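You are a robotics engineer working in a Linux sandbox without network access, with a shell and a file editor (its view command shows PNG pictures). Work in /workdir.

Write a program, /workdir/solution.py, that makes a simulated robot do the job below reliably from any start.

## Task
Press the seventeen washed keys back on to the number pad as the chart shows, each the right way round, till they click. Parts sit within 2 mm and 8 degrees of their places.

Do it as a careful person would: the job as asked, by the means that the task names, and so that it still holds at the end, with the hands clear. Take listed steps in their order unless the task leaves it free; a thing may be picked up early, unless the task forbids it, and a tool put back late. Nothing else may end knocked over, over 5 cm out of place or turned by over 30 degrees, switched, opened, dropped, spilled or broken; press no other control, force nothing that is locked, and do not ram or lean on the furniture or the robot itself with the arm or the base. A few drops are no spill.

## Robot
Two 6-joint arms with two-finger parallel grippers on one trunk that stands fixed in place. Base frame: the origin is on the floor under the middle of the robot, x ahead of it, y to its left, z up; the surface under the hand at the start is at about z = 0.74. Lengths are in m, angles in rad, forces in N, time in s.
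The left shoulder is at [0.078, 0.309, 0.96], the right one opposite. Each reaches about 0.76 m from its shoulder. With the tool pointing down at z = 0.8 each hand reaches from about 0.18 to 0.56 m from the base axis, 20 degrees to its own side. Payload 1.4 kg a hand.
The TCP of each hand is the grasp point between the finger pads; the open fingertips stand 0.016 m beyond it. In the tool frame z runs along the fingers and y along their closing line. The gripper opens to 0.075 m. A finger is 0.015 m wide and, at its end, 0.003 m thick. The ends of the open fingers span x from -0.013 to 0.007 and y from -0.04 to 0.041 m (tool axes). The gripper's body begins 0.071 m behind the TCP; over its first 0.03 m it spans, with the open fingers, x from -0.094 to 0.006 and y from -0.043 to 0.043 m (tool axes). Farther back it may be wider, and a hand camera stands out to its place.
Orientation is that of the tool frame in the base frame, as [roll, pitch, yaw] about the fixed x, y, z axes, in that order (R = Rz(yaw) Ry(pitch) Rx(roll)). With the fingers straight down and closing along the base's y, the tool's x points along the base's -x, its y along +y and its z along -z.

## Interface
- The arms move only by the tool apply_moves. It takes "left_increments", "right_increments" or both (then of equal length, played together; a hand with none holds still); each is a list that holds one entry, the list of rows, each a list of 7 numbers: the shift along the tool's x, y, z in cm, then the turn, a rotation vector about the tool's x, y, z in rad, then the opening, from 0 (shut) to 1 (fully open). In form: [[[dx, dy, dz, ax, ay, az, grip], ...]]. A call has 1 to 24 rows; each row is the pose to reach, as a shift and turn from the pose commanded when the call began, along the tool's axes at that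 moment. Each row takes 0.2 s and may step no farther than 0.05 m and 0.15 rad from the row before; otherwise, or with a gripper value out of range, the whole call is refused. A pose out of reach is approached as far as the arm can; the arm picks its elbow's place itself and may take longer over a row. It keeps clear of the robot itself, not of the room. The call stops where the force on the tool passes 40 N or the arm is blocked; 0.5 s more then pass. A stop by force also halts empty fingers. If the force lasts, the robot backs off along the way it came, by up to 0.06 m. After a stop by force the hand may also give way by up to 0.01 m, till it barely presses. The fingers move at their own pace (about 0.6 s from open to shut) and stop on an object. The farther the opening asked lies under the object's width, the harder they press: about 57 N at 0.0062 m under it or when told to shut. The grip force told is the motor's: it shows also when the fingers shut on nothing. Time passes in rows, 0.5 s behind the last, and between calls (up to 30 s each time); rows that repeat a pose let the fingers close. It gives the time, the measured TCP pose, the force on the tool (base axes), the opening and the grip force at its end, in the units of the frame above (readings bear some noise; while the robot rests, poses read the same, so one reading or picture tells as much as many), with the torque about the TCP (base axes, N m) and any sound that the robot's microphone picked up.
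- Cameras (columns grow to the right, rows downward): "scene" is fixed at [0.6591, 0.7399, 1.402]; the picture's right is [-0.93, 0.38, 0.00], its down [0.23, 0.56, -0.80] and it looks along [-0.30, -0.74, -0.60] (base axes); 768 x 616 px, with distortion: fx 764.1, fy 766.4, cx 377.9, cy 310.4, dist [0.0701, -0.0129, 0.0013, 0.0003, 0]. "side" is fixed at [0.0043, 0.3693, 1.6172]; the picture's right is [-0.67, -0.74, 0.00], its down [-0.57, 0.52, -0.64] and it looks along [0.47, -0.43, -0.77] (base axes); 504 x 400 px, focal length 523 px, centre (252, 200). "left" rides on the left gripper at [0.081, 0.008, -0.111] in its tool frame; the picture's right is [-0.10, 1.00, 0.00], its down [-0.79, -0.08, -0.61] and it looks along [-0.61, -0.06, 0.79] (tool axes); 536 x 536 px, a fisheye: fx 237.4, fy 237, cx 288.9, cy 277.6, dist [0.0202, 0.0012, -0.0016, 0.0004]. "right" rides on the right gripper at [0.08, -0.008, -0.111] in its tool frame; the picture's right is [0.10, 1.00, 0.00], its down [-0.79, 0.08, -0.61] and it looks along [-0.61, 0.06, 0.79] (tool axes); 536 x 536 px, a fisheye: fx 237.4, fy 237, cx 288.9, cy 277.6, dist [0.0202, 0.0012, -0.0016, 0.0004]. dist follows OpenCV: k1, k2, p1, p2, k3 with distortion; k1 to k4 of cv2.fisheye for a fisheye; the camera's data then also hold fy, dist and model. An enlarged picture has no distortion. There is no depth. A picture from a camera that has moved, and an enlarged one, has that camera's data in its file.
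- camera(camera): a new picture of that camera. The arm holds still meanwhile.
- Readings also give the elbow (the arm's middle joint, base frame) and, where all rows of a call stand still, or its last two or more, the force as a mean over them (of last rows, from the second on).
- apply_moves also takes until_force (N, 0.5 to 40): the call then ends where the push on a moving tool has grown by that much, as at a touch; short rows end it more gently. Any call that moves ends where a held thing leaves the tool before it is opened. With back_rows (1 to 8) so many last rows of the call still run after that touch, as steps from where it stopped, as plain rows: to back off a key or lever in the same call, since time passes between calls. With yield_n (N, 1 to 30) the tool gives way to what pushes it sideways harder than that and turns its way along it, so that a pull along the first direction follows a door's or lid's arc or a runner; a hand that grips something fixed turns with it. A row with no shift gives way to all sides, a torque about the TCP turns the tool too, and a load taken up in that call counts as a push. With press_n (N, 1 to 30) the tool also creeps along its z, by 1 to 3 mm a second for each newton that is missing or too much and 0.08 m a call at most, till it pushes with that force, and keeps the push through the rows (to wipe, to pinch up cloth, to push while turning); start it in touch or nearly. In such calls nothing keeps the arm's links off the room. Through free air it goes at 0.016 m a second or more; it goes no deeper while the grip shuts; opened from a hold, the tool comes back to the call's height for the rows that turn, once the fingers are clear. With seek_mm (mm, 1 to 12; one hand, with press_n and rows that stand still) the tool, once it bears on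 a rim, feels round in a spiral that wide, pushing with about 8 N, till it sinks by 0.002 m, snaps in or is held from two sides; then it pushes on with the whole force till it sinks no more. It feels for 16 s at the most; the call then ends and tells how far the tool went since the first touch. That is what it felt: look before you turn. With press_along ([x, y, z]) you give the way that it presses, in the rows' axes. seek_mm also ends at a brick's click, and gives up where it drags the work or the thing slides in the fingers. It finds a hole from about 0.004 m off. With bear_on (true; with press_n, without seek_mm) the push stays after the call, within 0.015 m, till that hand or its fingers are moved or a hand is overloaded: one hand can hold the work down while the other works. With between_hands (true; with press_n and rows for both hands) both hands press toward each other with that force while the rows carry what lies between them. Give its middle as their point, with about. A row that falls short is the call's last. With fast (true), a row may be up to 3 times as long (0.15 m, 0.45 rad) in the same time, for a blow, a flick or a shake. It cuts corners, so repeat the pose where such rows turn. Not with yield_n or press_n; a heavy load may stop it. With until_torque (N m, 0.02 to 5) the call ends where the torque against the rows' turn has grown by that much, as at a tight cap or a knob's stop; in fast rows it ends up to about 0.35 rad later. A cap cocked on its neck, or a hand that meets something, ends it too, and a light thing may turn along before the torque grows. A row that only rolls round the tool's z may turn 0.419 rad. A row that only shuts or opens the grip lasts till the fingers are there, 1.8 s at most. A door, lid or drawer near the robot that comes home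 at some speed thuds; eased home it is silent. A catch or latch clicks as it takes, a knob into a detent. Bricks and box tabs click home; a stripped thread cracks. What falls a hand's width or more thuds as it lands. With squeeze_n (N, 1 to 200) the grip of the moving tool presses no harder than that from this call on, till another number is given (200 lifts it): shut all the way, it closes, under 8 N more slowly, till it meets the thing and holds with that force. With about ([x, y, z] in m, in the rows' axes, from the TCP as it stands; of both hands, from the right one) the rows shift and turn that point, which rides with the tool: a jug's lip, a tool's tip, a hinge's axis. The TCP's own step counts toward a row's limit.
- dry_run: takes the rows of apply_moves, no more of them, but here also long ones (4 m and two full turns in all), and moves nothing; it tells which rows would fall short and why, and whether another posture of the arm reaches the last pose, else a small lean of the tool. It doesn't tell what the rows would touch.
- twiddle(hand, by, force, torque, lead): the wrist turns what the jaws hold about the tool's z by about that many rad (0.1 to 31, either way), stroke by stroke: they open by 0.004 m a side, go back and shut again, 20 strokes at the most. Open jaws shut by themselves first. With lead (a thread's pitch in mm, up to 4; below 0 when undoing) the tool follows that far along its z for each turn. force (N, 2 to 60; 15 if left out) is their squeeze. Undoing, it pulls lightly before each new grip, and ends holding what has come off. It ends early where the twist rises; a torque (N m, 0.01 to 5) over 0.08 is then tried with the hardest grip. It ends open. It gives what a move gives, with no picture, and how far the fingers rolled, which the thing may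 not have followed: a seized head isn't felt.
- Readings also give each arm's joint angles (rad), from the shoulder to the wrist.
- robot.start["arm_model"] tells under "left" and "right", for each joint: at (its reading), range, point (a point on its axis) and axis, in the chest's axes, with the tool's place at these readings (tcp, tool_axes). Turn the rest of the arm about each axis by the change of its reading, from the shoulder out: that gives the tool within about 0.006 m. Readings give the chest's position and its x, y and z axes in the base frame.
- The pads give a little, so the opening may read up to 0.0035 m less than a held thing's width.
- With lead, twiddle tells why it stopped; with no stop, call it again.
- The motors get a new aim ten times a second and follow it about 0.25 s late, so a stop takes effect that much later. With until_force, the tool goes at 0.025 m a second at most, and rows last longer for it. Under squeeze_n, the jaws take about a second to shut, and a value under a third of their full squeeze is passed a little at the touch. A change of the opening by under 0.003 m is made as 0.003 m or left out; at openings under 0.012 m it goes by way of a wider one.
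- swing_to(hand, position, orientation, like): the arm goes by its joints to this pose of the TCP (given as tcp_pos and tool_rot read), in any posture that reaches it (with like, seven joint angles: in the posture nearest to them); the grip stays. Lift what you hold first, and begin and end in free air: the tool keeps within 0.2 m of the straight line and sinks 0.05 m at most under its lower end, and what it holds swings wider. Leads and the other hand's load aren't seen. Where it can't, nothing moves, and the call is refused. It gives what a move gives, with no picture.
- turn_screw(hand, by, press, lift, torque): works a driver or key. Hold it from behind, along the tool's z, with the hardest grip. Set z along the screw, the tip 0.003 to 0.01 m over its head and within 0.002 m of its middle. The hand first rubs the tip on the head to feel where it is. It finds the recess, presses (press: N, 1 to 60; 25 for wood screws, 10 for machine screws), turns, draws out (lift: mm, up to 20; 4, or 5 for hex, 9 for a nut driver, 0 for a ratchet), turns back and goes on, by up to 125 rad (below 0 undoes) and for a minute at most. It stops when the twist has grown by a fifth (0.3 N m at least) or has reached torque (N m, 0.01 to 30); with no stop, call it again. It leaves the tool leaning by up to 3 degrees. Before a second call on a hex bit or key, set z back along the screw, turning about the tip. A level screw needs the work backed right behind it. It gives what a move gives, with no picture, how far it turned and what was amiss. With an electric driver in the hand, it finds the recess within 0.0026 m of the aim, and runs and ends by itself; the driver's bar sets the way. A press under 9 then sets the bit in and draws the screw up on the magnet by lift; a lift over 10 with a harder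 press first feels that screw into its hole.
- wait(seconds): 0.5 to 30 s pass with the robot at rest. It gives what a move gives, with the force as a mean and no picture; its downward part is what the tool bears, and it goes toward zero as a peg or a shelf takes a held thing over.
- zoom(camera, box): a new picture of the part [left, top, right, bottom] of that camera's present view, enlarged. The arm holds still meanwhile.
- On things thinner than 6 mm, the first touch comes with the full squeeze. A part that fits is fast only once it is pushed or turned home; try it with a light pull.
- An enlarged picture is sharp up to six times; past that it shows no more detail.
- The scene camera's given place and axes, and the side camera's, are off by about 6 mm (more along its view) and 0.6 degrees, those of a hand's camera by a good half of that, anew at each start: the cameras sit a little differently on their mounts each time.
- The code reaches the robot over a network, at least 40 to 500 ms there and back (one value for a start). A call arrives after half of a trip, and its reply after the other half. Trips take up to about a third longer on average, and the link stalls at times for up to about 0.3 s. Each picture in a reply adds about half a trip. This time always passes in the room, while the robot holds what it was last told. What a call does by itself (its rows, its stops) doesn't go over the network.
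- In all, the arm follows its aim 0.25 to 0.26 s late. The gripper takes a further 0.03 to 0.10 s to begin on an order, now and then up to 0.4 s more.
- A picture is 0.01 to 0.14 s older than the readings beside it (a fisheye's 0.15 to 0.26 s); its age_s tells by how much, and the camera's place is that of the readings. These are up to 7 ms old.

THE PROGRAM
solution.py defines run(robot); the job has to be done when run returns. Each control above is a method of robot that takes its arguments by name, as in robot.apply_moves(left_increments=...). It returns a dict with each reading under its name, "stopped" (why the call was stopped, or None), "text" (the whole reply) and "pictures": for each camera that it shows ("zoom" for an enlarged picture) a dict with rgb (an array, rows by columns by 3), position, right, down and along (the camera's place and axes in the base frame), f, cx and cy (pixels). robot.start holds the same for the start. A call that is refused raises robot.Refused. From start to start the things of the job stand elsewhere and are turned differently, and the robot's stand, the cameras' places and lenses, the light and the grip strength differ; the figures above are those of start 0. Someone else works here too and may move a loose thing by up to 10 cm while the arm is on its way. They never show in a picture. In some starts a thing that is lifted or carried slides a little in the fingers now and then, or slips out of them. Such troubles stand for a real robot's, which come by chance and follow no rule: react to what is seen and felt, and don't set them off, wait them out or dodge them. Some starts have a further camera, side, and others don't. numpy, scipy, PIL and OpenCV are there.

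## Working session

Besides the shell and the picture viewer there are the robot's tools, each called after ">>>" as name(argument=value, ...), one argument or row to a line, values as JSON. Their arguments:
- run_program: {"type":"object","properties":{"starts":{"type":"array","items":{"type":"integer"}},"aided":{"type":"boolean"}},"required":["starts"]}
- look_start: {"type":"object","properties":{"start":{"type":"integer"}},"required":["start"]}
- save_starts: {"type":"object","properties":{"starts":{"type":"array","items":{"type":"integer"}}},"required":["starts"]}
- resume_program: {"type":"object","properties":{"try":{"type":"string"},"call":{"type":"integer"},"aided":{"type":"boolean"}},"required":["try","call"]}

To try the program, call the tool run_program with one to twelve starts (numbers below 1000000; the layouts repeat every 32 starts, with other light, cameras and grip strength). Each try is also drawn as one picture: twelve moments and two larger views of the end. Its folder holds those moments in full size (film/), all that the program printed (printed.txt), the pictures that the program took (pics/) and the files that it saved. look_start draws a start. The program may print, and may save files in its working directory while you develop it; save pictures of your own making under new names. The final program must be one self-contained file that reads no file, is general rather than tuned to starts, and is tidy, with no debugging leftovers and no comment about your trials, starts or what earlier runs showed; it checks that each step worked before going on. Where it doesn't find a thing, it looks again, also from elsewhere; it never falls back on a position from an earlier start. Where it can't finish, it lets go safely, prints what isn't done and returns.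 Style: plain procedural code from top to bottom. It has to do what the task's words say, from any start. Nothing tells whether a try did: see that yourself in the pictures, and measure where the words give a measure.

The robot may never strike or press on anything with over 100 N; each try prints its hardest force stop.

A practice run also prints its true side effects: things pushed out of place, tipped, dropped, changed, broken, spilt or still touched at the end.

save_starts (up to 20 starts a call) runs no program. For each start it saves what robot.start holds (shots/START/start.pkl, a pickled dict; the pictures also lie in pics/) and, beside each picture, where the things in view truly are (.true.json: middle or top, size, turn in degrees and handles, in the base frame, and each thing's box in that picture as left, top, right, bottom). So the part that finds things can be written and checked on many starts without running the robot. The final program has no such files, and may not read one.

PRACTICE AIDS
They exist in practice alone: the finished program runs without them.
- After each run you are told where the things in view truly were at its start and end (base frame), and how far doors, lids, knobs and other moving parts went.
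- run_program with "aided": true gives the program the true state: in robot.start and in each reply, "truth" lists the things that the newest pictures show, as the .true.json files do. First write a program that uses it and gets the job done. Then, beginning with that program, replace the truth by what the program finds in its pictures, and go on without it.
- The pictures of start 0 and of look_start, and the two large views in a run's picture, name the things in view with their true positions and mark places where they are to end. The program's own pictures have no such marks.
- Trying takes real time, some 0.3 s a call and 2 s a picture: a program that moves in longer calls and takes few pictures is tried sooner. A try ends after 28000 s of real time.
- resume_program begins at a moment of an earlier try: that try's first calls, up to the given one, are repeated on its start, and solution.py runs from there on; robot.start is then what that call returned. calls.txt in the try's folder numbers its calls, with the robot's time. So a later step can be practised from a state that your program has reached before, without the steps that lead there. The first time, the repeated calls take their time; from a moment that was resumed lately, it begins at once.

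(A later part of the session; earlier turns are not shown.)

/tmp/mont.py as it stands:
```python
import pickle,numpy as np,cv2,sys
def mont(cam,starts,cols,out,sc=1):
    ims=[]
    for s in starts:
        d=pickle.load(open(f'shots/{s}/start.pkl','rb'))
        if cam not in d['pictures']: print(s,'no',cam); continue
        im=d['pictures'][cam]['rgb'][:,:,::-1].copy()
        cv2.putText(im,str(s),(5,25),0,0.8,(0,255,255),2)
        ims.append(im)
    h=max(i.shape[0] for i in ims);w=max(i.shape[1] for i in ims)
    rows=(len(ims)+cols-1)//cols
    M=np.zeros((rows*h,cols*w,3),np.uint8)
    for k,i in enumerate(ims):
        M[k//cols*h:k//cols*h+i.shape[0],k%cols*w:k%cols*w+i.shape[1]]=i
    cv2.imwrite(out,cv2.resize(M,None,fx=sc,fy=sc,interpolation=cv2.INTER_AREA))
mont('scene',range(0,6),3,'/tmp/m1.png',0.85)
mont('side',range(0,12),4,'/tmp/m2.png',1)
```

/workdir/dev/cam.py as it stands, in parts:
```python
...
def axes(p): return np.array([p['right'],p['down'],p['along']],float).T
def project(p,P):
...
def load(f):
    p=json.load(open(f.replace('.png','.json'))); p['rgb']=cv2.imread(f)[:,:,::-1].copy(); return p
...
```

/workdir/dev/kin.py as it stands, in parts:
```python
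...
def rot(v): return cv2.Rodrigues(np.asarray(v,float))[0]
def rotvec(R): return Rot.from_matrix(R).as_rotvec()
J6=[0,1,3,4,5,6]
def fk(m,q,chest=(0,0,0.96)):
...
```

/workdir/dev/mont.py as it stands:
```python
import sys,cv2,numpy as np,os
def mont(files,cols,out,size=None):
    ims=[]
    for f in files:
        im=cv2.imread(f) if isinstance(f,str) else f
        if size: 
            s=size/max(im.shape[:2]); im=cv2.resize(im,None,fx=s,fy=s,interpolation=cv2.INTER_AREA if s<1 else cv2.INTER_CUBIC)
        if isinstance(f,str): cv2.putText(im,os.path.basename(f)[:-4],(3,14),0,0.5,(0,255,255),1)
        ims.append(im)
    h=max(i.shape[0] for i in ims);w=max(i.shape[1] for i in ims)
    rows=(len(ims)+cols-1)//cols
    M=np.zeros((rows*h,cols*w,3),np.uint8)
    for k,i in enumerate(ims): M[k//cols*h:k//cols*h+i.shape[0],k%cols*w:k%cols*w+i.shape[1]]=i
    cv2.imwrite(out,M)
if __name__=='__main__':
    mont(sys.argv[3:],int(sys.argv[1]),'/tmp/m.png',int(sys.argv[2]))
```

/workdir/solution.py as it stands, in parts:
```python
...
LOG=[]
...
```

```bash
cd /workdir; cat > /tmp/t.py <<'E'
import sys; sys.path.insert(0,'dev')
from kin import *; from cam import *; import pickle
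np.set_printoptions(precision=1,suppress=True,linewidth=200,sign=' ',floatmode='fixed')
M=pickle.load(open('shots/0/start.pkl','rb'))['arm_model']['right']
L=pickle.load(open('runs/005_start0/log.pkl','rb'))
cells=[(0,0),(0,1),(0,2),(0,3),(1,0),(1,1),(1,2),(1.5,3),(2,0),(2,1),(2,2),(3,0),(3,1),(3,2),(3.5,3),(4,.5),(4,2)]
G=np.array([[(2-r)*.019,(1.5-c)*.019,0] for r,c in cells])
def reds(p):
    im=p['rgb'].astype(np.float32); r=(im[...,0]-np.maximum(im[...,1],im[...,2]))/(im[...,0]+15)
    n,l,st,c=cv2.connectedComponentsWithStats(((r>0.25)&(im[...,1]-im[...,2]<0.15*im[...,0]+3)).astype(np.uint8))
    a=st[1:,4]; return c[1:][a>40],a[a>40]
def ikx(p,R,q):
    for i in range(20):
        t,Rr,J,_=fk(M,q); q=q+np.linalg.solve(J,np.r_[p-t,rotvec(R@Rr.T)])
    return q
for k,e in enumerate(L):
    q=np.array(e['q'])[J6]; qc=ikx(*e['cmd'],q); qm=ikx(*e['meas'],q)
    p=e['pic']; c,a=reds(p); K=np.array([[p['f'],0,p['cx']],[0,p['f'],p['cy']],[0,0,1]])
    W=G+[0.495,-0.035,0.768]; uv=project(p,W); best=None
    for i in range(17):
      for j in range(len(c)):
        u=uv+c[j]-uv[i]
        for it in range(3):
            D=np.linalg.norm(u[:,None]-c[None],axis=2); m=D.min(1)<(14,8,4)[it]
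            if m.sum()<6: break
            H,_=cv2.findHomography(G[m,:2],c[D.argmin(1)][m])
            if H is None: break
            u=cv2.perspectiveTransform(G[None,:,:2],H)[0]
        else:
            if best is None or m.sum()>best[0].sum(): best=(m,c[D.argmin(1)][m])
    m,pts=best; Rc=axes(p); rv=rotvec(Rc.T); tv=-Rc.T@p['position']
    ok,rv,tv=cv2.solvePnP(W[m],pts,K,None,rv.copy(),tv.copy(),True)
    res=np.linalg.norm(cv2.projectPoints(W[m],rv,tv,K,None)[0][:,0]-pts,axis=1)
    Rw=rot(rv.ravel()).T; pw=-Rw@tv.ravel(); E=Rw@Rc.T; tcp=pw+E@(e['meas'][0]-p['position'])
    if k==0: q0=qm
    print(k,'qm',(qm-q0)*1e3,'qc-qm',(qc-qm)*1e3,'|',m.sum(),'%.2f'%res.mean(),(tcp-e['meas'][0])*1e3,np.degrees(rotvec(E)))
E
python3 /tmp/t.py; cd runs/005_start0/pics; ls | tail -14 | grep png; python3 /workdir/dev/mont.py 3 536 $(ls *zoom.png | sed -n '4p;47,48p;50,52p')
```

```text
0 qm [ 0.0  0.0  0.0  0.0  0.0  0.0] qc-qm [  6.6  25.2 -25.1 -21.6  23.6  13.7] | 11 0.08 [ 0.4 -2.1  2.6] [ 4.6 -1.2 -1.3]
1 qm [   0.9   39.7   61.8 -135.6    2.6    2.3] qc-qm [  5.7  28.3   3.2 -18.9  21.0  11.4] | 12 1.29 [-1.2 -1.9  3.7] [ 4.1 -2.1 -1.0]
2 qm [   1.7   78.1  100.0 -212.0    2.9    3.1] qc-qm [  4.9  26.3   6.0 -19.9  20.6  10.6] | 15 0.12 [ 0.8 -2.6  3.3] [ 4.5 -1.0 -1.2]
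3 qm [   2.1   78.0  102.7 -214.5    3.1    3.4] qc-qm [  4.5  26.4   3.4 -17.4  20.5  10.3] | 15 0.12 [ 1.5 -2.4  3.5] [ 4.5 -1.1 -1.2]
4 qm [   2.5   81.0  100.9 -213.3    3.2    2.7] qc-qm [  1.8  29.6  -6.0 -14.3  19.4   8.8] | 15 0.12 [ 1.7 -2.0  5.1] [ 4.7 -1.2 -1.2]
5 qm [   1.6   87.7   99.8 -212.9    3.4    2.7] qc-qm [  0.4  29.2 -16.3 -10.3  18.1   6.7] | 17 1.06 [ 0.2 -2.0  4.9] [ 4.7 -1.7 -1.2]
6 qm [   0.2   92.3   99.8 -213.3    4.4    3.5] qc-qm [ -0.5  30.9 -27.7  -5.3  16.1   3.8] | 17 0.23 [ 0.4 -1.3  4.1] [ 4.7 -1.3 -1.2]
7 qm [  -0.6  101.7   91.2 -212.0    1.7    1.6] qc-qm [ -2.0  28.0 -30.6  -2.1  17.8   3.6] | 17 0.12 [ 0.0 -1.2  3.4] [ 4.6 -1.1 -1.1]
8 qm [  -1.7  106.5   78.8 -211.6    3.8    2.1] qc-qm [ -3.1  29.6 -29.9   2.2  14.8   0.9] | 16 0.65 [-0.5 -0.2  3.6] [ 4.4 -1.4 -1.0]
9 qm [  -0.5  106.6   78.5 -211.1    4.3    3.3] qc-qm [ -2.1  23.0 -18.0  -2.9  15.3   1.9] | 16 0.81 [-0.0 -0.6  3.6] [ 4.4 -1.4 -1.0]
10 qm [   0.6  106.2   78.5 -210.9    3.9    2.4] qc-qm [-0.9 17.0 -6.4 -7.7 16.7  4.8] | 16 0.83 [-0.0 -1.0  3.5] [ 4.4 -1.4 -1.1]
11 qm [   1.1  106.0   78.8 -210.9    4.1    3.0] qc-qm [  0.8  10.9   4.7 -12.2  17.4   6.4] | 16 0.82 [ 0.3 -1.1  3.5] [ 4.4 -1.4 -1.1]
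12 qm [   2.2  105.8   78.8 -210.4    4.6    3.9] qc-qm [  2.1   4.8  16.1 -17.2  17.9   7.6] | 16 0.77 [ 0.6 -1.9  3.4] [ 4.4 -1.4 -1.2]
13 qm [   2.5  104.5   88.8 -213.7    3.6    3.1] qc-qm [  4.1  -0.1  17.3 -18.2  19.9  10.6] | 17 0.15 [ 1.8 -1.7  3.8] [ 4.6 -1.2 -1.3]
14 qm [   2.6  102.0  103.3 -217.3    3.8    3.6] qc-qm [  6.3  -3.8  13.9 -18.9  20.8  12.3] | 17 0.14 [ 1.4 -1.7  3.1] [ 4.6 -1.1 -1.3]
15 qm [   3.2  100.9  114.0 -219.0    3.3    4.4] qc-qm [  8.1  -8.8  14.1 -21.5  22.3  13.7] | 17 0.12 [ 1.8 -1.8  3.2] [ 4.5 -1.1 -1.4]
16 qm [   3.8  101.2  115.1 -219.1    5.4    5.3] qc-qm [  5.1  -3.0   2.1 -17.2  19.1  10.6] | 17 0.14 [ 1.0 -2.2  2.6] [ 4.5 -1.0 -1.3]
17 qm [   3.7  101.7  114.6 -219.2    5.4    5.2] qc-qm [  2.9   2.7  -8.6 -12.8  18.2   8.5] | 17 0.16 [ 0.9 -2.1  2.6] [ 4.5 -1.0 -1.3]
18 qm [   4.1  102.1  113.9 -219.1    5.0    4.6] qc-qm [  6.0   6.7 -15.9  -8.3  20.1  12.4] | 17 0.13 [ 1.0 -2.3  2.6] [ 4.5 -1.1 -1.3]
19 qm [   4.2  102.0  113.8 -219.3    4.1    6.3] qc-qm [  9.4  11.2 -23.9  -3.4  22.5  14.0] | 17 0.14 [ 0.8 -2.5  2.6] [ 4.5 -1.1 -1.3]
20 qm [   8.3  104.4  107.1 -216.8    5.1    9.4] qc-qm [  8.8  13.3 -25.4  -1.3  23.1  14.2] | 17 0.14 [ 0.4 -3.2  2.1] [ 4.4 -1.0 -1.3]
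21 qm [  11.7  105.6  100.7 -216.2    7.6   13.9] qc-qm [  8.9  16.5 -27.3   2.8  22.0  13.0] | 17 0.10 [ 0.9 -3.2  2.5] [ 4.5 -1.0 -1.3]
22 qm [  14.2  106.2   89.3 -217.0    8.4   16.4] qc-qm [  9.9  20.4 -24.3   8.4  22.7  13.7] | 17 0.12 [ 1.0 -2.6  2.9] [ 4.6 -1.0 -1.3]
23 qm [  14.2  106.1   89.2 -216.7    8.4   16.4] qc-qm [  6.4  16.0 -15.8   3.3  21.2  10.5] | 17 0.13 [ 1.2 -2.1  3.1] [ 4.6 -1.0 -1.3]
24 qm [  13.9  106.0   88.9 -216.4    8.3   16.1] qc-qm [ 3.2 11.6 -7.2 -1.7 19.8  7.5] | 17 0.12 [ 1.2 -1.9  3.1] [ 4.6 -1.0 -1.2]
25 qm [  12.3  104.9   90.6 -217.0    8.0   15.6] qc-qm [ 1.3  8.3 -0.6 -5.7 18.6  4.7] | 17 0.10 [ 0.8 -1.3  3.2] [ 4.6 -1.0 -1.2]
26 qm [  11.3  104.5   90.9 -217.2    9.8   16.4] qc-qm [ -1.2   4.2   7.1 -10.1  15.3   0.6] | 17 0.14 [ 0.5 -0.7  3.2] [ 4.6 -1.0 -1.1]
27 qm [   8.8  104.9   92.0 -218.8    9.6   15.9] qc-qm [ -2.2  -0.5  14.0 -13.1  13.9  -2.2] | 17 0.11 [ 0.0 -0.0  3.1] [ 4.6 -1.0 -1.0]
28 qm [   9.5  104.3   98.4 -218.9   11.0   15.4] qc-qm [ -6.4  -4.2  15.6 -17.5  11.0  -5.0] | 17 0.13 [-0.1  0.3  3.1] [ 4.7 -1.0 -1.0]
29 qm [   9.0  103.3  103.0 -219.2   10.6   15.0] qc-qm [ -9.5  -7.5  18.9 -21.7   9.9  -8.0] | 17 0.13 [-0.3  0.6  2.7] [ 4.6 -1.0 -1.0]
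30 qm [   8.9  103.0  104.1 -220.0   10.5   15.0] qc-qm [ -5.9  -2.9   9.9 -16.5  11.5  -4.6] | 17 0.16 [-0.2  0.5  2.7] [ 4.6 -1.0 -1.0]
31 qm [   9.3  103.6  103.4 -219.8   10.7   15.3] qc-qm [ -2.7   0.8   2.7 -12.1  12.9  -1.6] | 17 0.13 [-0.3  0.1  2.7] [ 4.6 -1.0 -1.0]
32 qm [   9.5  103.8  103.0 -219.6   10.8   15.5] qc-qm [-2.9 -2.5  0.2 -6.3 12.8 -1.8] | 17 0.12 [-0.2  0.1  2.7] [ 4.6 -1.0 -1.1]
33 qm [   9.1  103.2  103.7 -219.7   10.6   15.1] qc-qm [-2.5 -5.1 -3.4 -0.1 12.9 -1.4] | 17 0.12 [-0.2  0.2  2.6] [ 4.5 -1.0 -1.1]
34 qm [   9.9  103.2  103.6 -219.5   10.9   15.9] qc-qm [-3.3 -8.2 -6.4  5.8 12.6 -2.1] | 17 0.11 [ 0.0 -0.2  2.5] [ 4.6 -1.0 -1.1]
35 qm [   9.0  103.3  103.0 -219.2   10.6   15.0] qc-qm [ -2.4 -11.3  -8.9  11.6  13.0  -1.3] | 17 0.12 [-0.2  0.1  2.4] [ 4.6 -1.1 -1.1]
36 qm [   9.3  103.1  103.0 -218.9   10.7   15.3] qc-qm [ -2.7 -14.0 -12.0  17.4  12.9  -1.6] | 17 0.14 [-0.2  0.1  2.5] [ 4.6 -1.0 -1.1]
37 qm [   9.1  103.5  101.7 -218.2   10.6   15.1] qc-qm [ -2.5 -11.5  -7.6  10.6  13.0  -1.4] | 17 0.17 [-0.2  0.0  2.5] [ 4.6 -1.1 -1.1]
38 qm [   8.6  103.4  102.0 -218.4   10.4   14.7] qc-qm [-2.0 -8.4 -4.8  4.7 13.2 -0.9] | 17 0.12 [-0.2  0.2  2.6] [ 4.6 -1.1 -1.0]
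39 qm [   9.0  103.0  102.7 -218.6   10.6   15.0] qc-qm [-2.4 -4.9 -2.5 -1.2 13.0 -1.3] | 17 0.12 [-0.2  0.1  2.6] [ 4.5 -1.0 -1.1]
40 qm [   8.6  103.5  101.8 -217.8   11.2   16.5] qc-qm [-2.0 -2.2  1.4 -8.1 12.3 -2.8] | 17 0.10 [-0.3  0.3  2.8] [ 4.6 -1.0 -1.0]
41 qm [   8.7  103.3  102.5 -218.3   11.3   16.6] qc-qm [ -2.1   1.1   3.6 -13.6  12.3  -2.9] | 17 0.11 [-0.2  0.1  2.7] [ 4.6 -1.0 -1.1]
42 qm [   8.3  103.7  102.2 -219.9   10.8   15.9] qc-qm [ -1.7   3.9   6.7 -18.0  12.8  -2.2] | 17 0.13 [-0.4  0.1  3.3] [ 4.5 -1.0 -1.0]
43 qm [   8.4  103.2  104.1 -225.9   11.1   16.5] qc-qm [ -1.8   7.7   7.5 -18.0  12.5  -2.7] | 17 0.12 [-0.2 -0.2  3.1] [ 4.6 -1.0 -1.0]
44 qm [   8.0  103.7  103.6 -226.0   10.9   16.1] qc-qm [ -1.4   3.9   5.3 -11.9  12.7  -2.4] | 17 0.11 [-0.2 -0.0  3.2] [ 4.6 -1.0 -1.0]
45 qm [   7.8  103.5  104.0 -226.3   10.8   15.9] qc-qm [-1.2  0.9  2.1 -5.7 12.8 -2.2] | 17 0.11 [-0.2  0.0  3.1] [ 4.6 -1.1 -1.0]
46 qm [ -20.4  185.5 -208.7  117.0  -55.7   15.4] qc-qm [ -5.6  27.5 -24.6  30.2 -19.6   2.5] | 14 0.08 [ 0.3 -0.6  1.6] [ 4.2 -1.6 -1.5]
47 qm [  36.2    5.6  285.2 -419.9  107.7    6.1] qc-qm [  4.8 -34.8  16.9 -25.5  18.2 -13.1] | 16 1.14 [ 0.1 -1.6  4.7] [ 4.4 -1.5 -0.8]
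48 qm [ -31.1   12.5  175.0 -298.0 -223.5 -476.2] qc-qm [ -9.7  13.8 -26.4  27.4 -25.9 -18.6] | 15 0.11 [-0.7  0.7  5.2] [ 4.1 -1.1 -1.1]
49 qm [ -103.1   112.9   -54.4    14.3  -647.2 -1356.4] qc-qm [ -9.6  26.5 -21.2  18.7 -21.3 -11.4] | 15 1.04 [-3.3  0.2  5.0] [ 3.9 -0.7 -1.8]
50 qm [-24.1  45.3 128.7 -32.8 -93.2  12.1] qc-qm [  6.6 -25.9 -18.3  31.4  20.3  13.9] | 17 0.13 [ 1.2 -1.4  0.9] [ 4.5 -1.0 -1.7]
51 qm [-266.3   94.0  182.2   31.1 -649.9 1379.9] qc-qm [ -9.8  -9.9  14.5 -20.6 -20.8  14.8] | 17 0.15 [-2.0 -3.9  5.4] [ 2.5 -2.1 -1.7]
104_zoom.png
106_zoom.png
109_zoom.png
111_zoom.png
114_zoom.png
116_zoom.png
119_zoom.png
```

View /tmp/m.png

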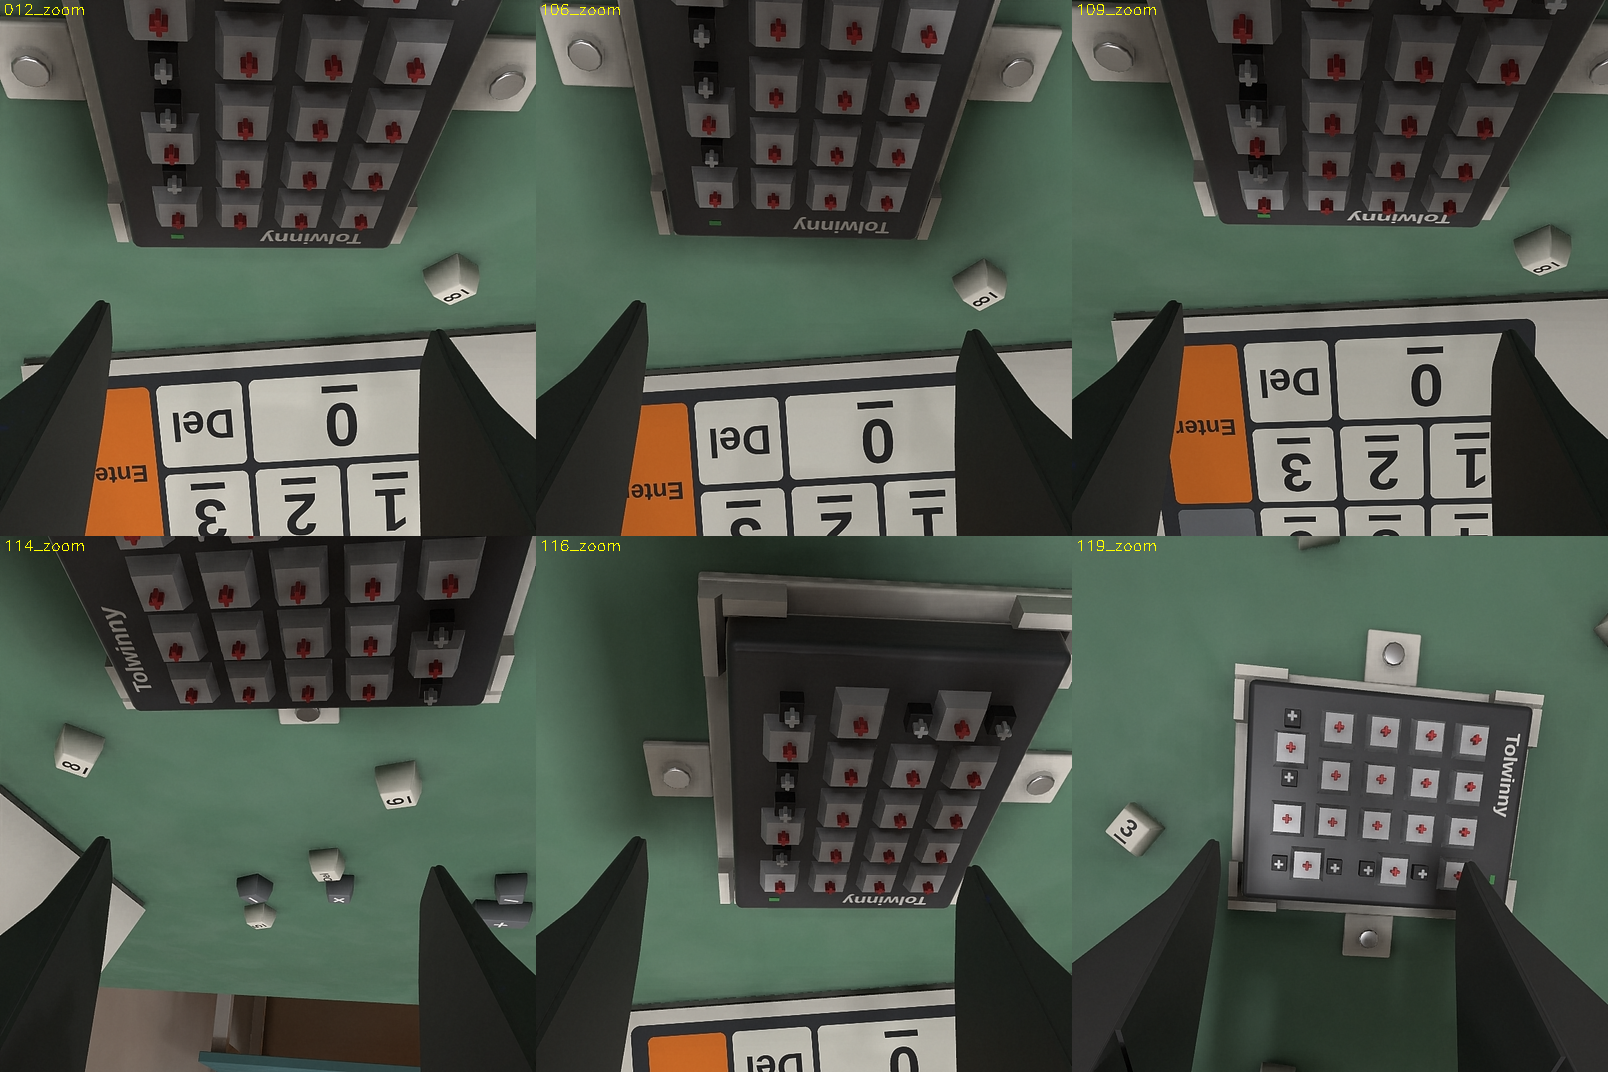

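```bash
cd /workdir
cat > dev/base2.py <<'E'
import numpy as np, cv2, pickle
from scipy.spatial.transform import Rotation as Rot
np.set_printoptions(precision=1, suppress=True, linewidth=200)
DOWN = np.diag([-1.0, 1.0, -1.0])
S = {}; LOG=[]
def rot(v): return cv2.Rodrigues(np.asarray(v,float))[0]
def rotvec(R): return Rot.from_matrix(R).as_rotvec()
def Rt(yaw,lean): return rot([0,0,np.radians(yaw)])@rot([0,-np.radians(lean),0])@DOWN
J6=[0,1,3,4,5,6]
def fk(h,q):
    m=S['robot'].start['arm_model'][h]
    R=np.eye(3); t=np.array([0,0,0.96]); pts=[]; axs=[]
    for k,j in enumerate(J6):
        a=np.array(m['axis'][j]); a=a/np.linalg.norm(a); p=np.array(m['point'][j])
        pts.append(R@p+t); axs.append(R@a)
        Rj=rot(a*(q[k]-m['at'][j])); t=t+R@(p-Rj@p); R=R@Rj
    U,_,V=np.linalg.svd(np.array(m['tool_axes']).T)
    tcp=R@np.array(m['tcp'])+t; axs=np.array(axs); pts=np.array(pts)
    return tcp,R@U@V,np.vstack([np.cross(axs,tcp-pts).T,axs.T])
def ik(h,p,R,q0=None,margin=0.08):
    m=S['robot'].start['arm_model'][h]
    rng=np.array(m['range'])[J6]; lo=rng[:,0]+margin; hi=rng[:,1]-margin; lo[2]=0.3+2*margin
    q=np.array(m['at'])[J6] if q0 is None else q0.copy()
    for it in range(60):
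        t,Rr,J=fk(h,q); e=np.r_[p-t,0.2*rotvec(R@Rr.T)]; J[3:]*=0.2
        if np.linalg.norm(e)<1e-6: return q
        dq=np.linalg.solve(J.T@J+1e-5*np.eye(6),J.T@e); dq*=min(1,0.5/np.abs(dq).max())
        q=np.clip(q+dq,lo,hi)
    return None
def pose(r, h): return np.array(r[h+'_tcp_pos']), Rot.from_euler('xyz', r[h+'_tool_rot']).as_matrix()
def joints(r,h):
    q=np.array(r[h+'_joint angles'])[J6]; p,R=pose(r,h); t,Rr,J=fk(h,q); w=np.r_[[1/1e-4]*3,[1/4e-4]*3]
    A=np.vstack([J*w[:,None],np.eye(6)/4e-4]); return q+np.linalg.lstsq(A,np.r_[np.r_[p-t,rotvec(R@Rr.T)]*w,np.zeros(6)],rcond=None)[0]
def init(robot):
    S['robot']=robot; S['last']=robot.start
    for h in ('left','right'):
        q=joints(robot.start,h); S[h]=dict(qc=q,q=q,g=min(1,robot.start[h+'_finger_gap']/0.075))
def send(h,qs,g=None,**kw):
    c=S[h]; g=c['g'] if g is None else g; p0,R0,_=fk(h,c['qc']); rows=[]
    for q in qs:
        p,R,_=fk(h,q); rows.append([*map(float,R0.T@(p-p0)*100),*map(float,rotvec(R0.T@R)),float(g)])
    r=S['robot'].apply_moves(**{h+'_increments':[rows]},**kw); S['last']=r
    c.update(qc=qs[-1],q=joints(r,h),g=g)
    LOG.append(dict(h=h,qc=c['qc'],q=c['q'],r={k:v for k,v in r.items() if k!='pictures'},pics=[]))
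    if r['stopped']: print('STOP',r['stopped']); c['qc']=c['q']
    for k in r:
        if 'reach' in k or 'sound' in k: print(k,r[k])
    return r
def moveq(h,q,g=None,hold=1,step=0.03,**kw):
    q0=S[h]['qc']; n=1
    while True:
        s=np.linspace(0,1,n+1); s=s if n<3 else 0.5-0.5*np.cos(np.pi*s)
        qs=[q0+(q-q0)*a for a in s]; P=[fk(h,a) for a in qs]
        if all(np.linalg.norm(a[0]-b[0])<step and np.linalg.norm(rotvec(a[1].T@b[1]))<0.14 for a,b in zip(P,P[1:])): break
        n+=1
    qs=qs[1:]+[q]*hold
    for i in range(0,len(qs),24):
        r=send(h,qs[i:i+24],g,**kw)
        if r['stopped']: break
    return r
def shot(h,box=(199,150,379,330),cam=None):
    r=S['robot'].zoom(camera=cam or h,box=[int(b) for b in box]) if box is not None else S['robot'].camera(camera=cam or h)
    p=list(r['pictures'].values())[0]; LOG[-1]['pics'].append(p); LOG[-1]['truth']=r.get('truth'); return p
def axes(p): return np.array([p['right'],p['down'],p['along']],float).T
def shot_at(h,P,radius):
    s=S['robot'].start; p0,R0=pose(s,h); c=s['pictures'][h]; p,R=pose(S['last'],h)
    Q=((np.array(P)-p)@R@R0.T+p0-c['position'])@axes(c); rr=np.hypot(*Q[:2]); th=np.arctan2(rr,Q[2]); td=th*(1+0.02*th*th)
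    u=Q[0]/rr*td*c['f']+c['cx']; v=Q[1]/rr*td*c['f']+c['cy']; w=max(44,radius/np.linalg.norm(Q)*c['f'])
    return shot(h,np.clip([u-w,v-w,u+w,v+w],0,536))
E
cat > dev/e3.py <<'E'
def run(robot):
    init(robot); rng=np.random.default_rng(1); PAD=np.array([0.495,-0.035,0.768])
    for h,sg in (('right',-1),('left',1)):
        home=S[h]['qc'].copy()
        n=0
        while n<26:
            p=np.array([rng.uniform(0.33,0.56),sg*rng.uniform(0.0,0.3),rng.uniform(0.84,0.88)]); R=Rt(rng.uniform(-80,80),rng.uniform(-10,40))
            q=ik(h,p,R)
            if q is None: continue
            cp=p+R@[0.08,0,-0.111]; d=PAD-cp; d/=np.linalg.norm(d)
            if d@R@[-0.61,0,0.79]<0.7 or d[2]>-0.4: continue
            n+=1
            moveq(h,q,hold=3,step=0.045); shot_at(h,PAD,0.08)
            if n<=6:
                moveq(h,q-1.6*(q-S[h]['q']),hold=3); shot_at(h,PAD,0.08)
        ims=[]
        keys=[t['centre'] for t in robot.start['truth']]+[[0.503,0.158,0.747]]
        for k in keys:
            if k[1]*sg<0: continue
            best=None
            for yaw in range(-90,91,15):
                for lean in range(-25,45,5):
                  for off in (0,0.03,0.06):
                    R=Rt(yaw,lean); p=np.array(k)+[0,0,0.06]+rot([0,0,np.radians(yaw)])@[off,0,0]
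                    cp=p+R@[0.08,0,-0.111]; d=k-cp; d/=np.linalg.norm(d)
                    if (best is None or d[2]<best[0]) and p[0]<0.61:
                        q=ik(h,p,R)
                        if q is not None: best=(d[2],q)
            moveq(h,best[1]+[0,-0.15,0,0,0,0],step=0.045); moveq(h,best[1],hold=3,step=0.045); shot_at(h,k,0.02); LOG[-1]['key']=k
            moveq(h,best[1]+[0,-0.15,0,0,0,0],step=0.045)
        moveq(h,home,step=0.045)
    pickle.dump(LOG,open('log.pkl','wb'))
E
cat dev/base2.py dev/e3.py > solution.py
```

```text
(no output)
```

>>> run_program(
  starts=[0],
  aided=true,
)

```text
start 0: the program crashed; ended at 136 s after 78 calls; force stops 0; side effects: none; picture: runs/006_start0/film.png
truly, at the start (base frame, m): blue key middle [0.481, -0.258, 0.747], turned -112.0 degrees; grey key middle [0.385, 0.198, 0.747], turned -81.0 degrees; grey key middle [0.489, 0.206, 0.747], turned -91.0 degrees; grey key middle [0.545, 0.21, 0.747], turned -62.0 degrees; white key middle [0.314, -0.128, 0.747], turned -107.0 degrees; white key middle [0.602, 0.057, 0.747], turned -128.0 degrees; white key middle [0.609, -0.242, 0.747], turned -104.0 degrees; grey key middle [0.382, 0.242, 0.747], turned -94.0 degrees; white key middle [0.662, -0.21, 0.747], turned -150.0 degrees; white key middle [0.549, 0.263, 0.747], turned -65.0 degrees; white key middle [0.46, 0.084, 0.747], turned -74.0 degrees; white key middle [0.479, -0.393, 0.747], turned -82.0 degrees; white key middle [0.456, -0.176, 0.747], turned -98.0 degrees; white key middle [0.386, -0.05, 0.747], turned -38.0 degrees; orange key middle [0.386, -0.236, 0.747], turned -95.0 degrees; white key middle [0.377, -0.285, 0.747], turned -14.0 degrees
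truly, at the end (base frame, m): blue key middle [0.481, -0.258, 0.747], turned -112.0 degrees; grey key middle [0.385, 0.198, 0.747], turned -81.0 degrees; grey key middle [0.489, 0.206, 0.747], turned -91.0 degrees; grey key middle [0.545, 0.21, 0.747], turned -62.0 degrees; white key middle [0.314, -0.128, 0.747], turned -107.0 degrees; white key middle [0.602, 0.057, 0.747], turned -128.0 degrees; white key middle [0.609, -0.242, 0.747], turned -104.0 degrees; grey key middle [0.382, 0.242, 0.747], turned -94.0 degrees; white key middle [0.662, -0.21, 0.747], turned -150.0 degrees; white key middle [0.549, 0.263, 0.747], turned -65.0 degrees; white key middle [0.46, 0.084, 0.747], turned -74.0 degrees; white key middle [0.479, -0.393, 0.747], turned -82.0 degrees; white key middle [0.456, -0.176, 0.747], turned -98.0 degrees; white key middle [0.386, -0.05, 0.747], turned -38.0 degrees; orange key middle [0.386, -0.236, 0.747], turned -95.0 degrees; white key middle [0.377, -0.285, 0.747], turned -14.0 degrees
Traceback (most recent call last):
  File "solution.py", line 98, in run
    moveq(h,best[1]+[0,-0.15,0,0,0,0],step=0.045); moveq(h,best[1],hold=3,step=0.045); shot_at(h,k,0.02); LOG[-1]['key']=k
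            ~~~~^^^
TypeError: 'NoneType' object is not subscriptable
```

```bash
cd /workdir; cat > /tmp/t.py <<'E'
import sys; sys.path.insert(0,'dev')
import pickle; from mont import mont
L=pickle.load(open('runs/006_start0/log.pkl','rb'))
mont([e['pics'][0]['rgb'][:,:,::-1].copy() for e in L if 'key' in e],6,'/tmp/m.png',320)
for e in L:
    if 'key' in e: p=e['pics'][0]; print(p['f'],p['cx'],p['cy'],p['rgb'].shape,end=' | ')
E
python3 /tmp/t.py
```

```text
Traceback (most recent call last):
  File "/tmp/t.py", line 3, in <module>
    L=pickle.load(open('runs/006_start0/log.pkl','rb'))
                  ~~~~^^^^^^^^^^^^^^^^^^^^^^^^^^^^^^^^
FileNotFoundError: [Errno 2] No such file or directory: 'runs/006_start0/log.pkl'
```

View /tmp/m.png

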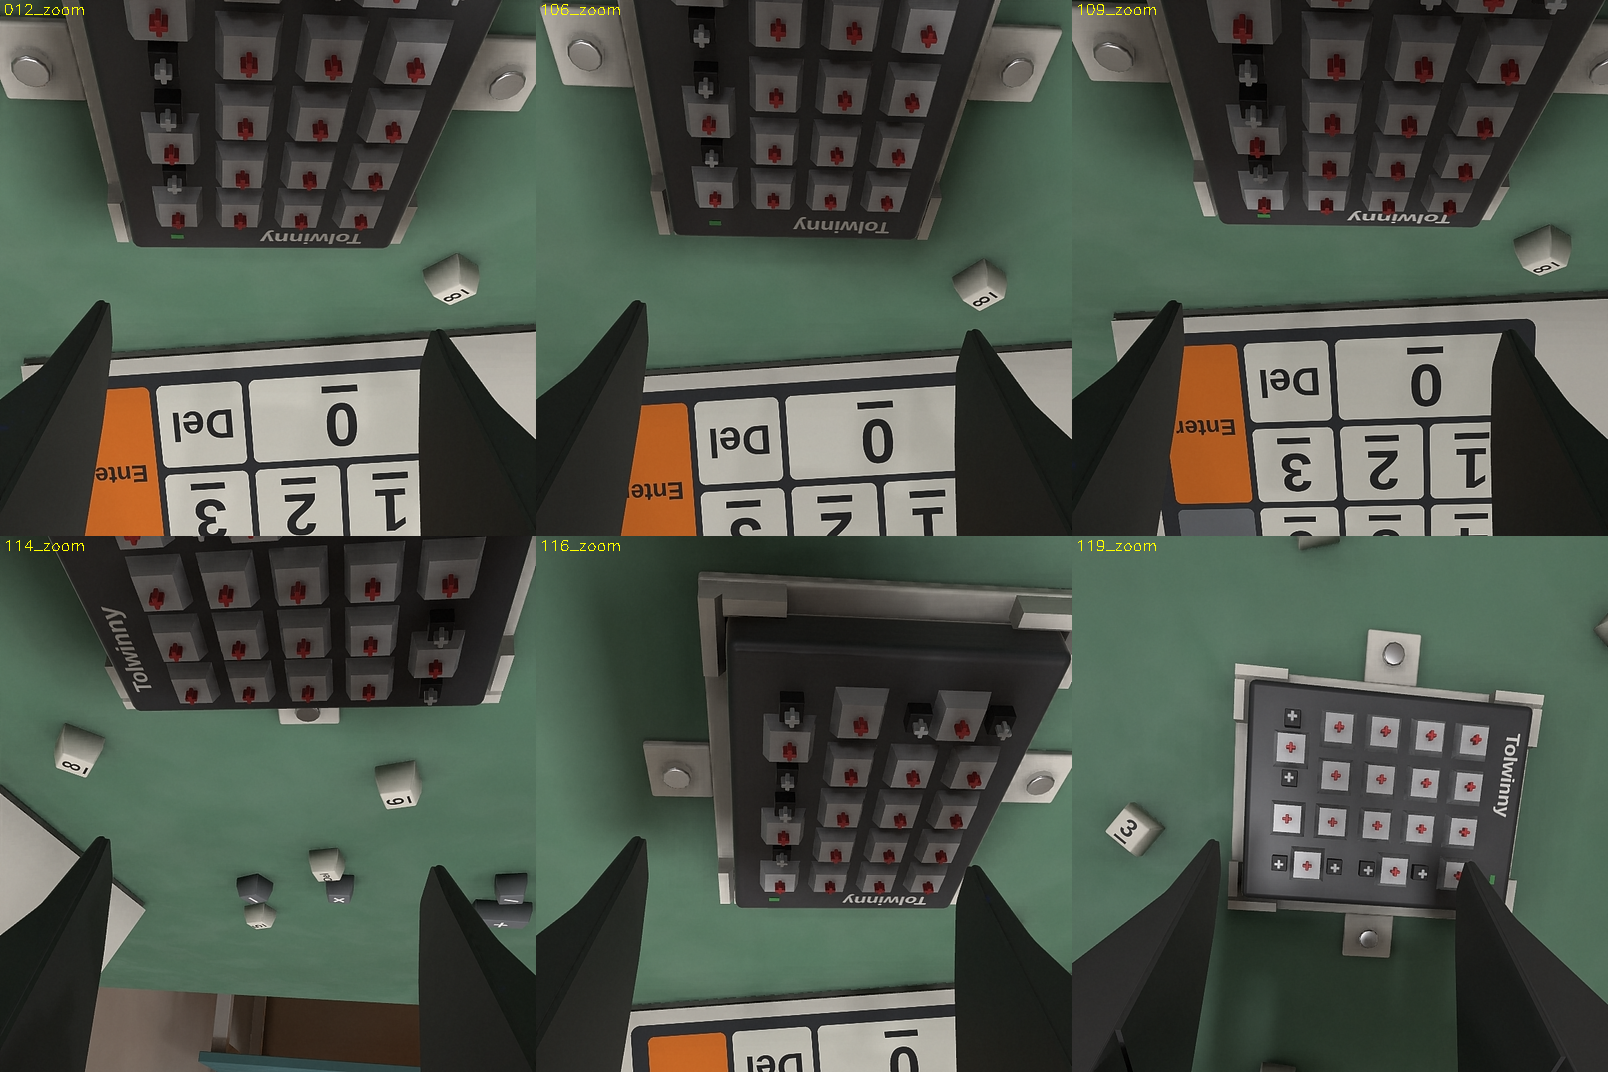

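```bash
cd /workdir; sed -i 's/for off in (0,0.03,0.06)/for off in (0.06,0.03,0,-0.06)/; s/range(-25,45,5)/range(-20,45,10)/; s/range(-90,91,15)/range(-90,91,30)/' dev/e3.py; cat dev/base2.py dev/e3.py > solution.py
```

```text
(no output)
```

>>> run_program(
  starts=[0],
  aided=true,
)

```text
start 0: the program ran to its end; ended at 336 s after 203 calls; force stops 0; side effects: none; picture: runs/007_start0/film.png
truly, at the start (base frame, m): blue key middle [0.481, -0.258, 0.747], turned -112.0 degrees; grey key middle [0.385, 0.198, 0.747], turned -81.0 degrees; grey key middle [0.489, 0.206, 0.747], turned -91.0 degrees; grey key middle [0.545, 0.21, 0.747], turned -62.0 degrees; white key middle [0.314, -0.128, 0.747], turned -107.0 degrees; white key middle [0.602, 0.057, 0.747], turned -128.0 degrees; white key middle [0.609, -0.242, 0.747], turned -104.0 degrees; grey key middle [0.382, 0.242, 0.747], turned -94.0 degrees; white key middle [0.662, -0.21, 0.747], turned -150.0 degrees; white key middle [0.549, 0.263, 0.747], turned -65.0 degrees; white key middle [0.46, 0.084, 0.747], turned -74.0 degrees; white key middle [0.479, -0.393, 0.747], turned -82.0 degrees; white key middle [0.456, -0.176, 0.747], turned -98.0 degrees; white key middle [0.386, -0.05, 0.747], turned -38.0 degrees; orange key middle [0.386, -0.236, 0.747], turned -95.0 degrees; white key middle [0.377, -0.285, 0.747], turned -14.0 degrees
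truly, at the end (base frame, m): blue key middle [0.481, -0.258, 0.747], turned -112.0 degrees; grey key middle [0.385, 0.198, 0.747], turned -81.0 degrees; grey key middle [0.489, 0.206, 0.747], turned -91.0 degrees; grey key middle [0.545, 0.21, 0.747], turned -62.0 degrees; white key middle [0.314, -0.128, 0.747], turned -107.0 degrees; white key middle [0.602, 0.057, 0.747], turned -128.0 degrees; white key middle [0.609, -0.242, 0.747], turned -104.0 degrees; grey key middle [0.382, 0.242, 0.747], turned -94.0 degrees; white key middle [0.662, -0.21, 0.747], turned -150.0 degrees; white key middle [0.549, 0.263, 0.747], turned -65.0 degrees; white key middle [0.46, 0.084, 0.747], turned -74.0 degrees; white key middle [0.479, -0.393, 0.747], turned -82.0 degrees; white key middle [0.456, -0.176, 0.747], turned -98.0 degrees; white key middle [0.386, -0.05, 0.747], turned -38.0 degrees; orange key middle [0.386, -0.236, 0.747], turned -95.0 degrees; white key middle [0.377, -0.285, 0.747], turned -14.0 degrees
```

```bash
cd /workdir; sed -i 's/006_/007_/' /tmp/t.py; python3 /tmp/t.py
```

```text
1082.0 250.4 887.4 (536, 536, 3) | 1065.8 250.7 897.0 (536, 536, 3) | 1254.4 327.3 714.7 (536, 536, 3) | 1373.3 236.1 498.3 (536, 536, 3) | 1072.7 256.0 894.2 (536, 536, 3) | 1047.9 239.8 905.5 (536, 536, 3) | 1083.2 239.4 882.5 (536, 536, 3) | 1056.9 305.8 899.0 (536, 536, 3) | 1080.8 228.4 881.8 (536, 536, 3) | 1080.8 289.5 887.0 (536, 536, 3) | 1060.2 311.6 895.1 (536, 536, 3) | 1087.9 345.1 869.4 (536, 536, 3) | 1210.4 278.9 776.6 (536, 536, 3) | 1027.5 359.3 903.8 (536, 536, 3) | 1061.3 306.0 895.4 (536, 536, 3) | 1080.8 306.1 881.8 (536, 536, 3) | 1038.2 262.0 917.1 (536, 536, 3) | 
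```

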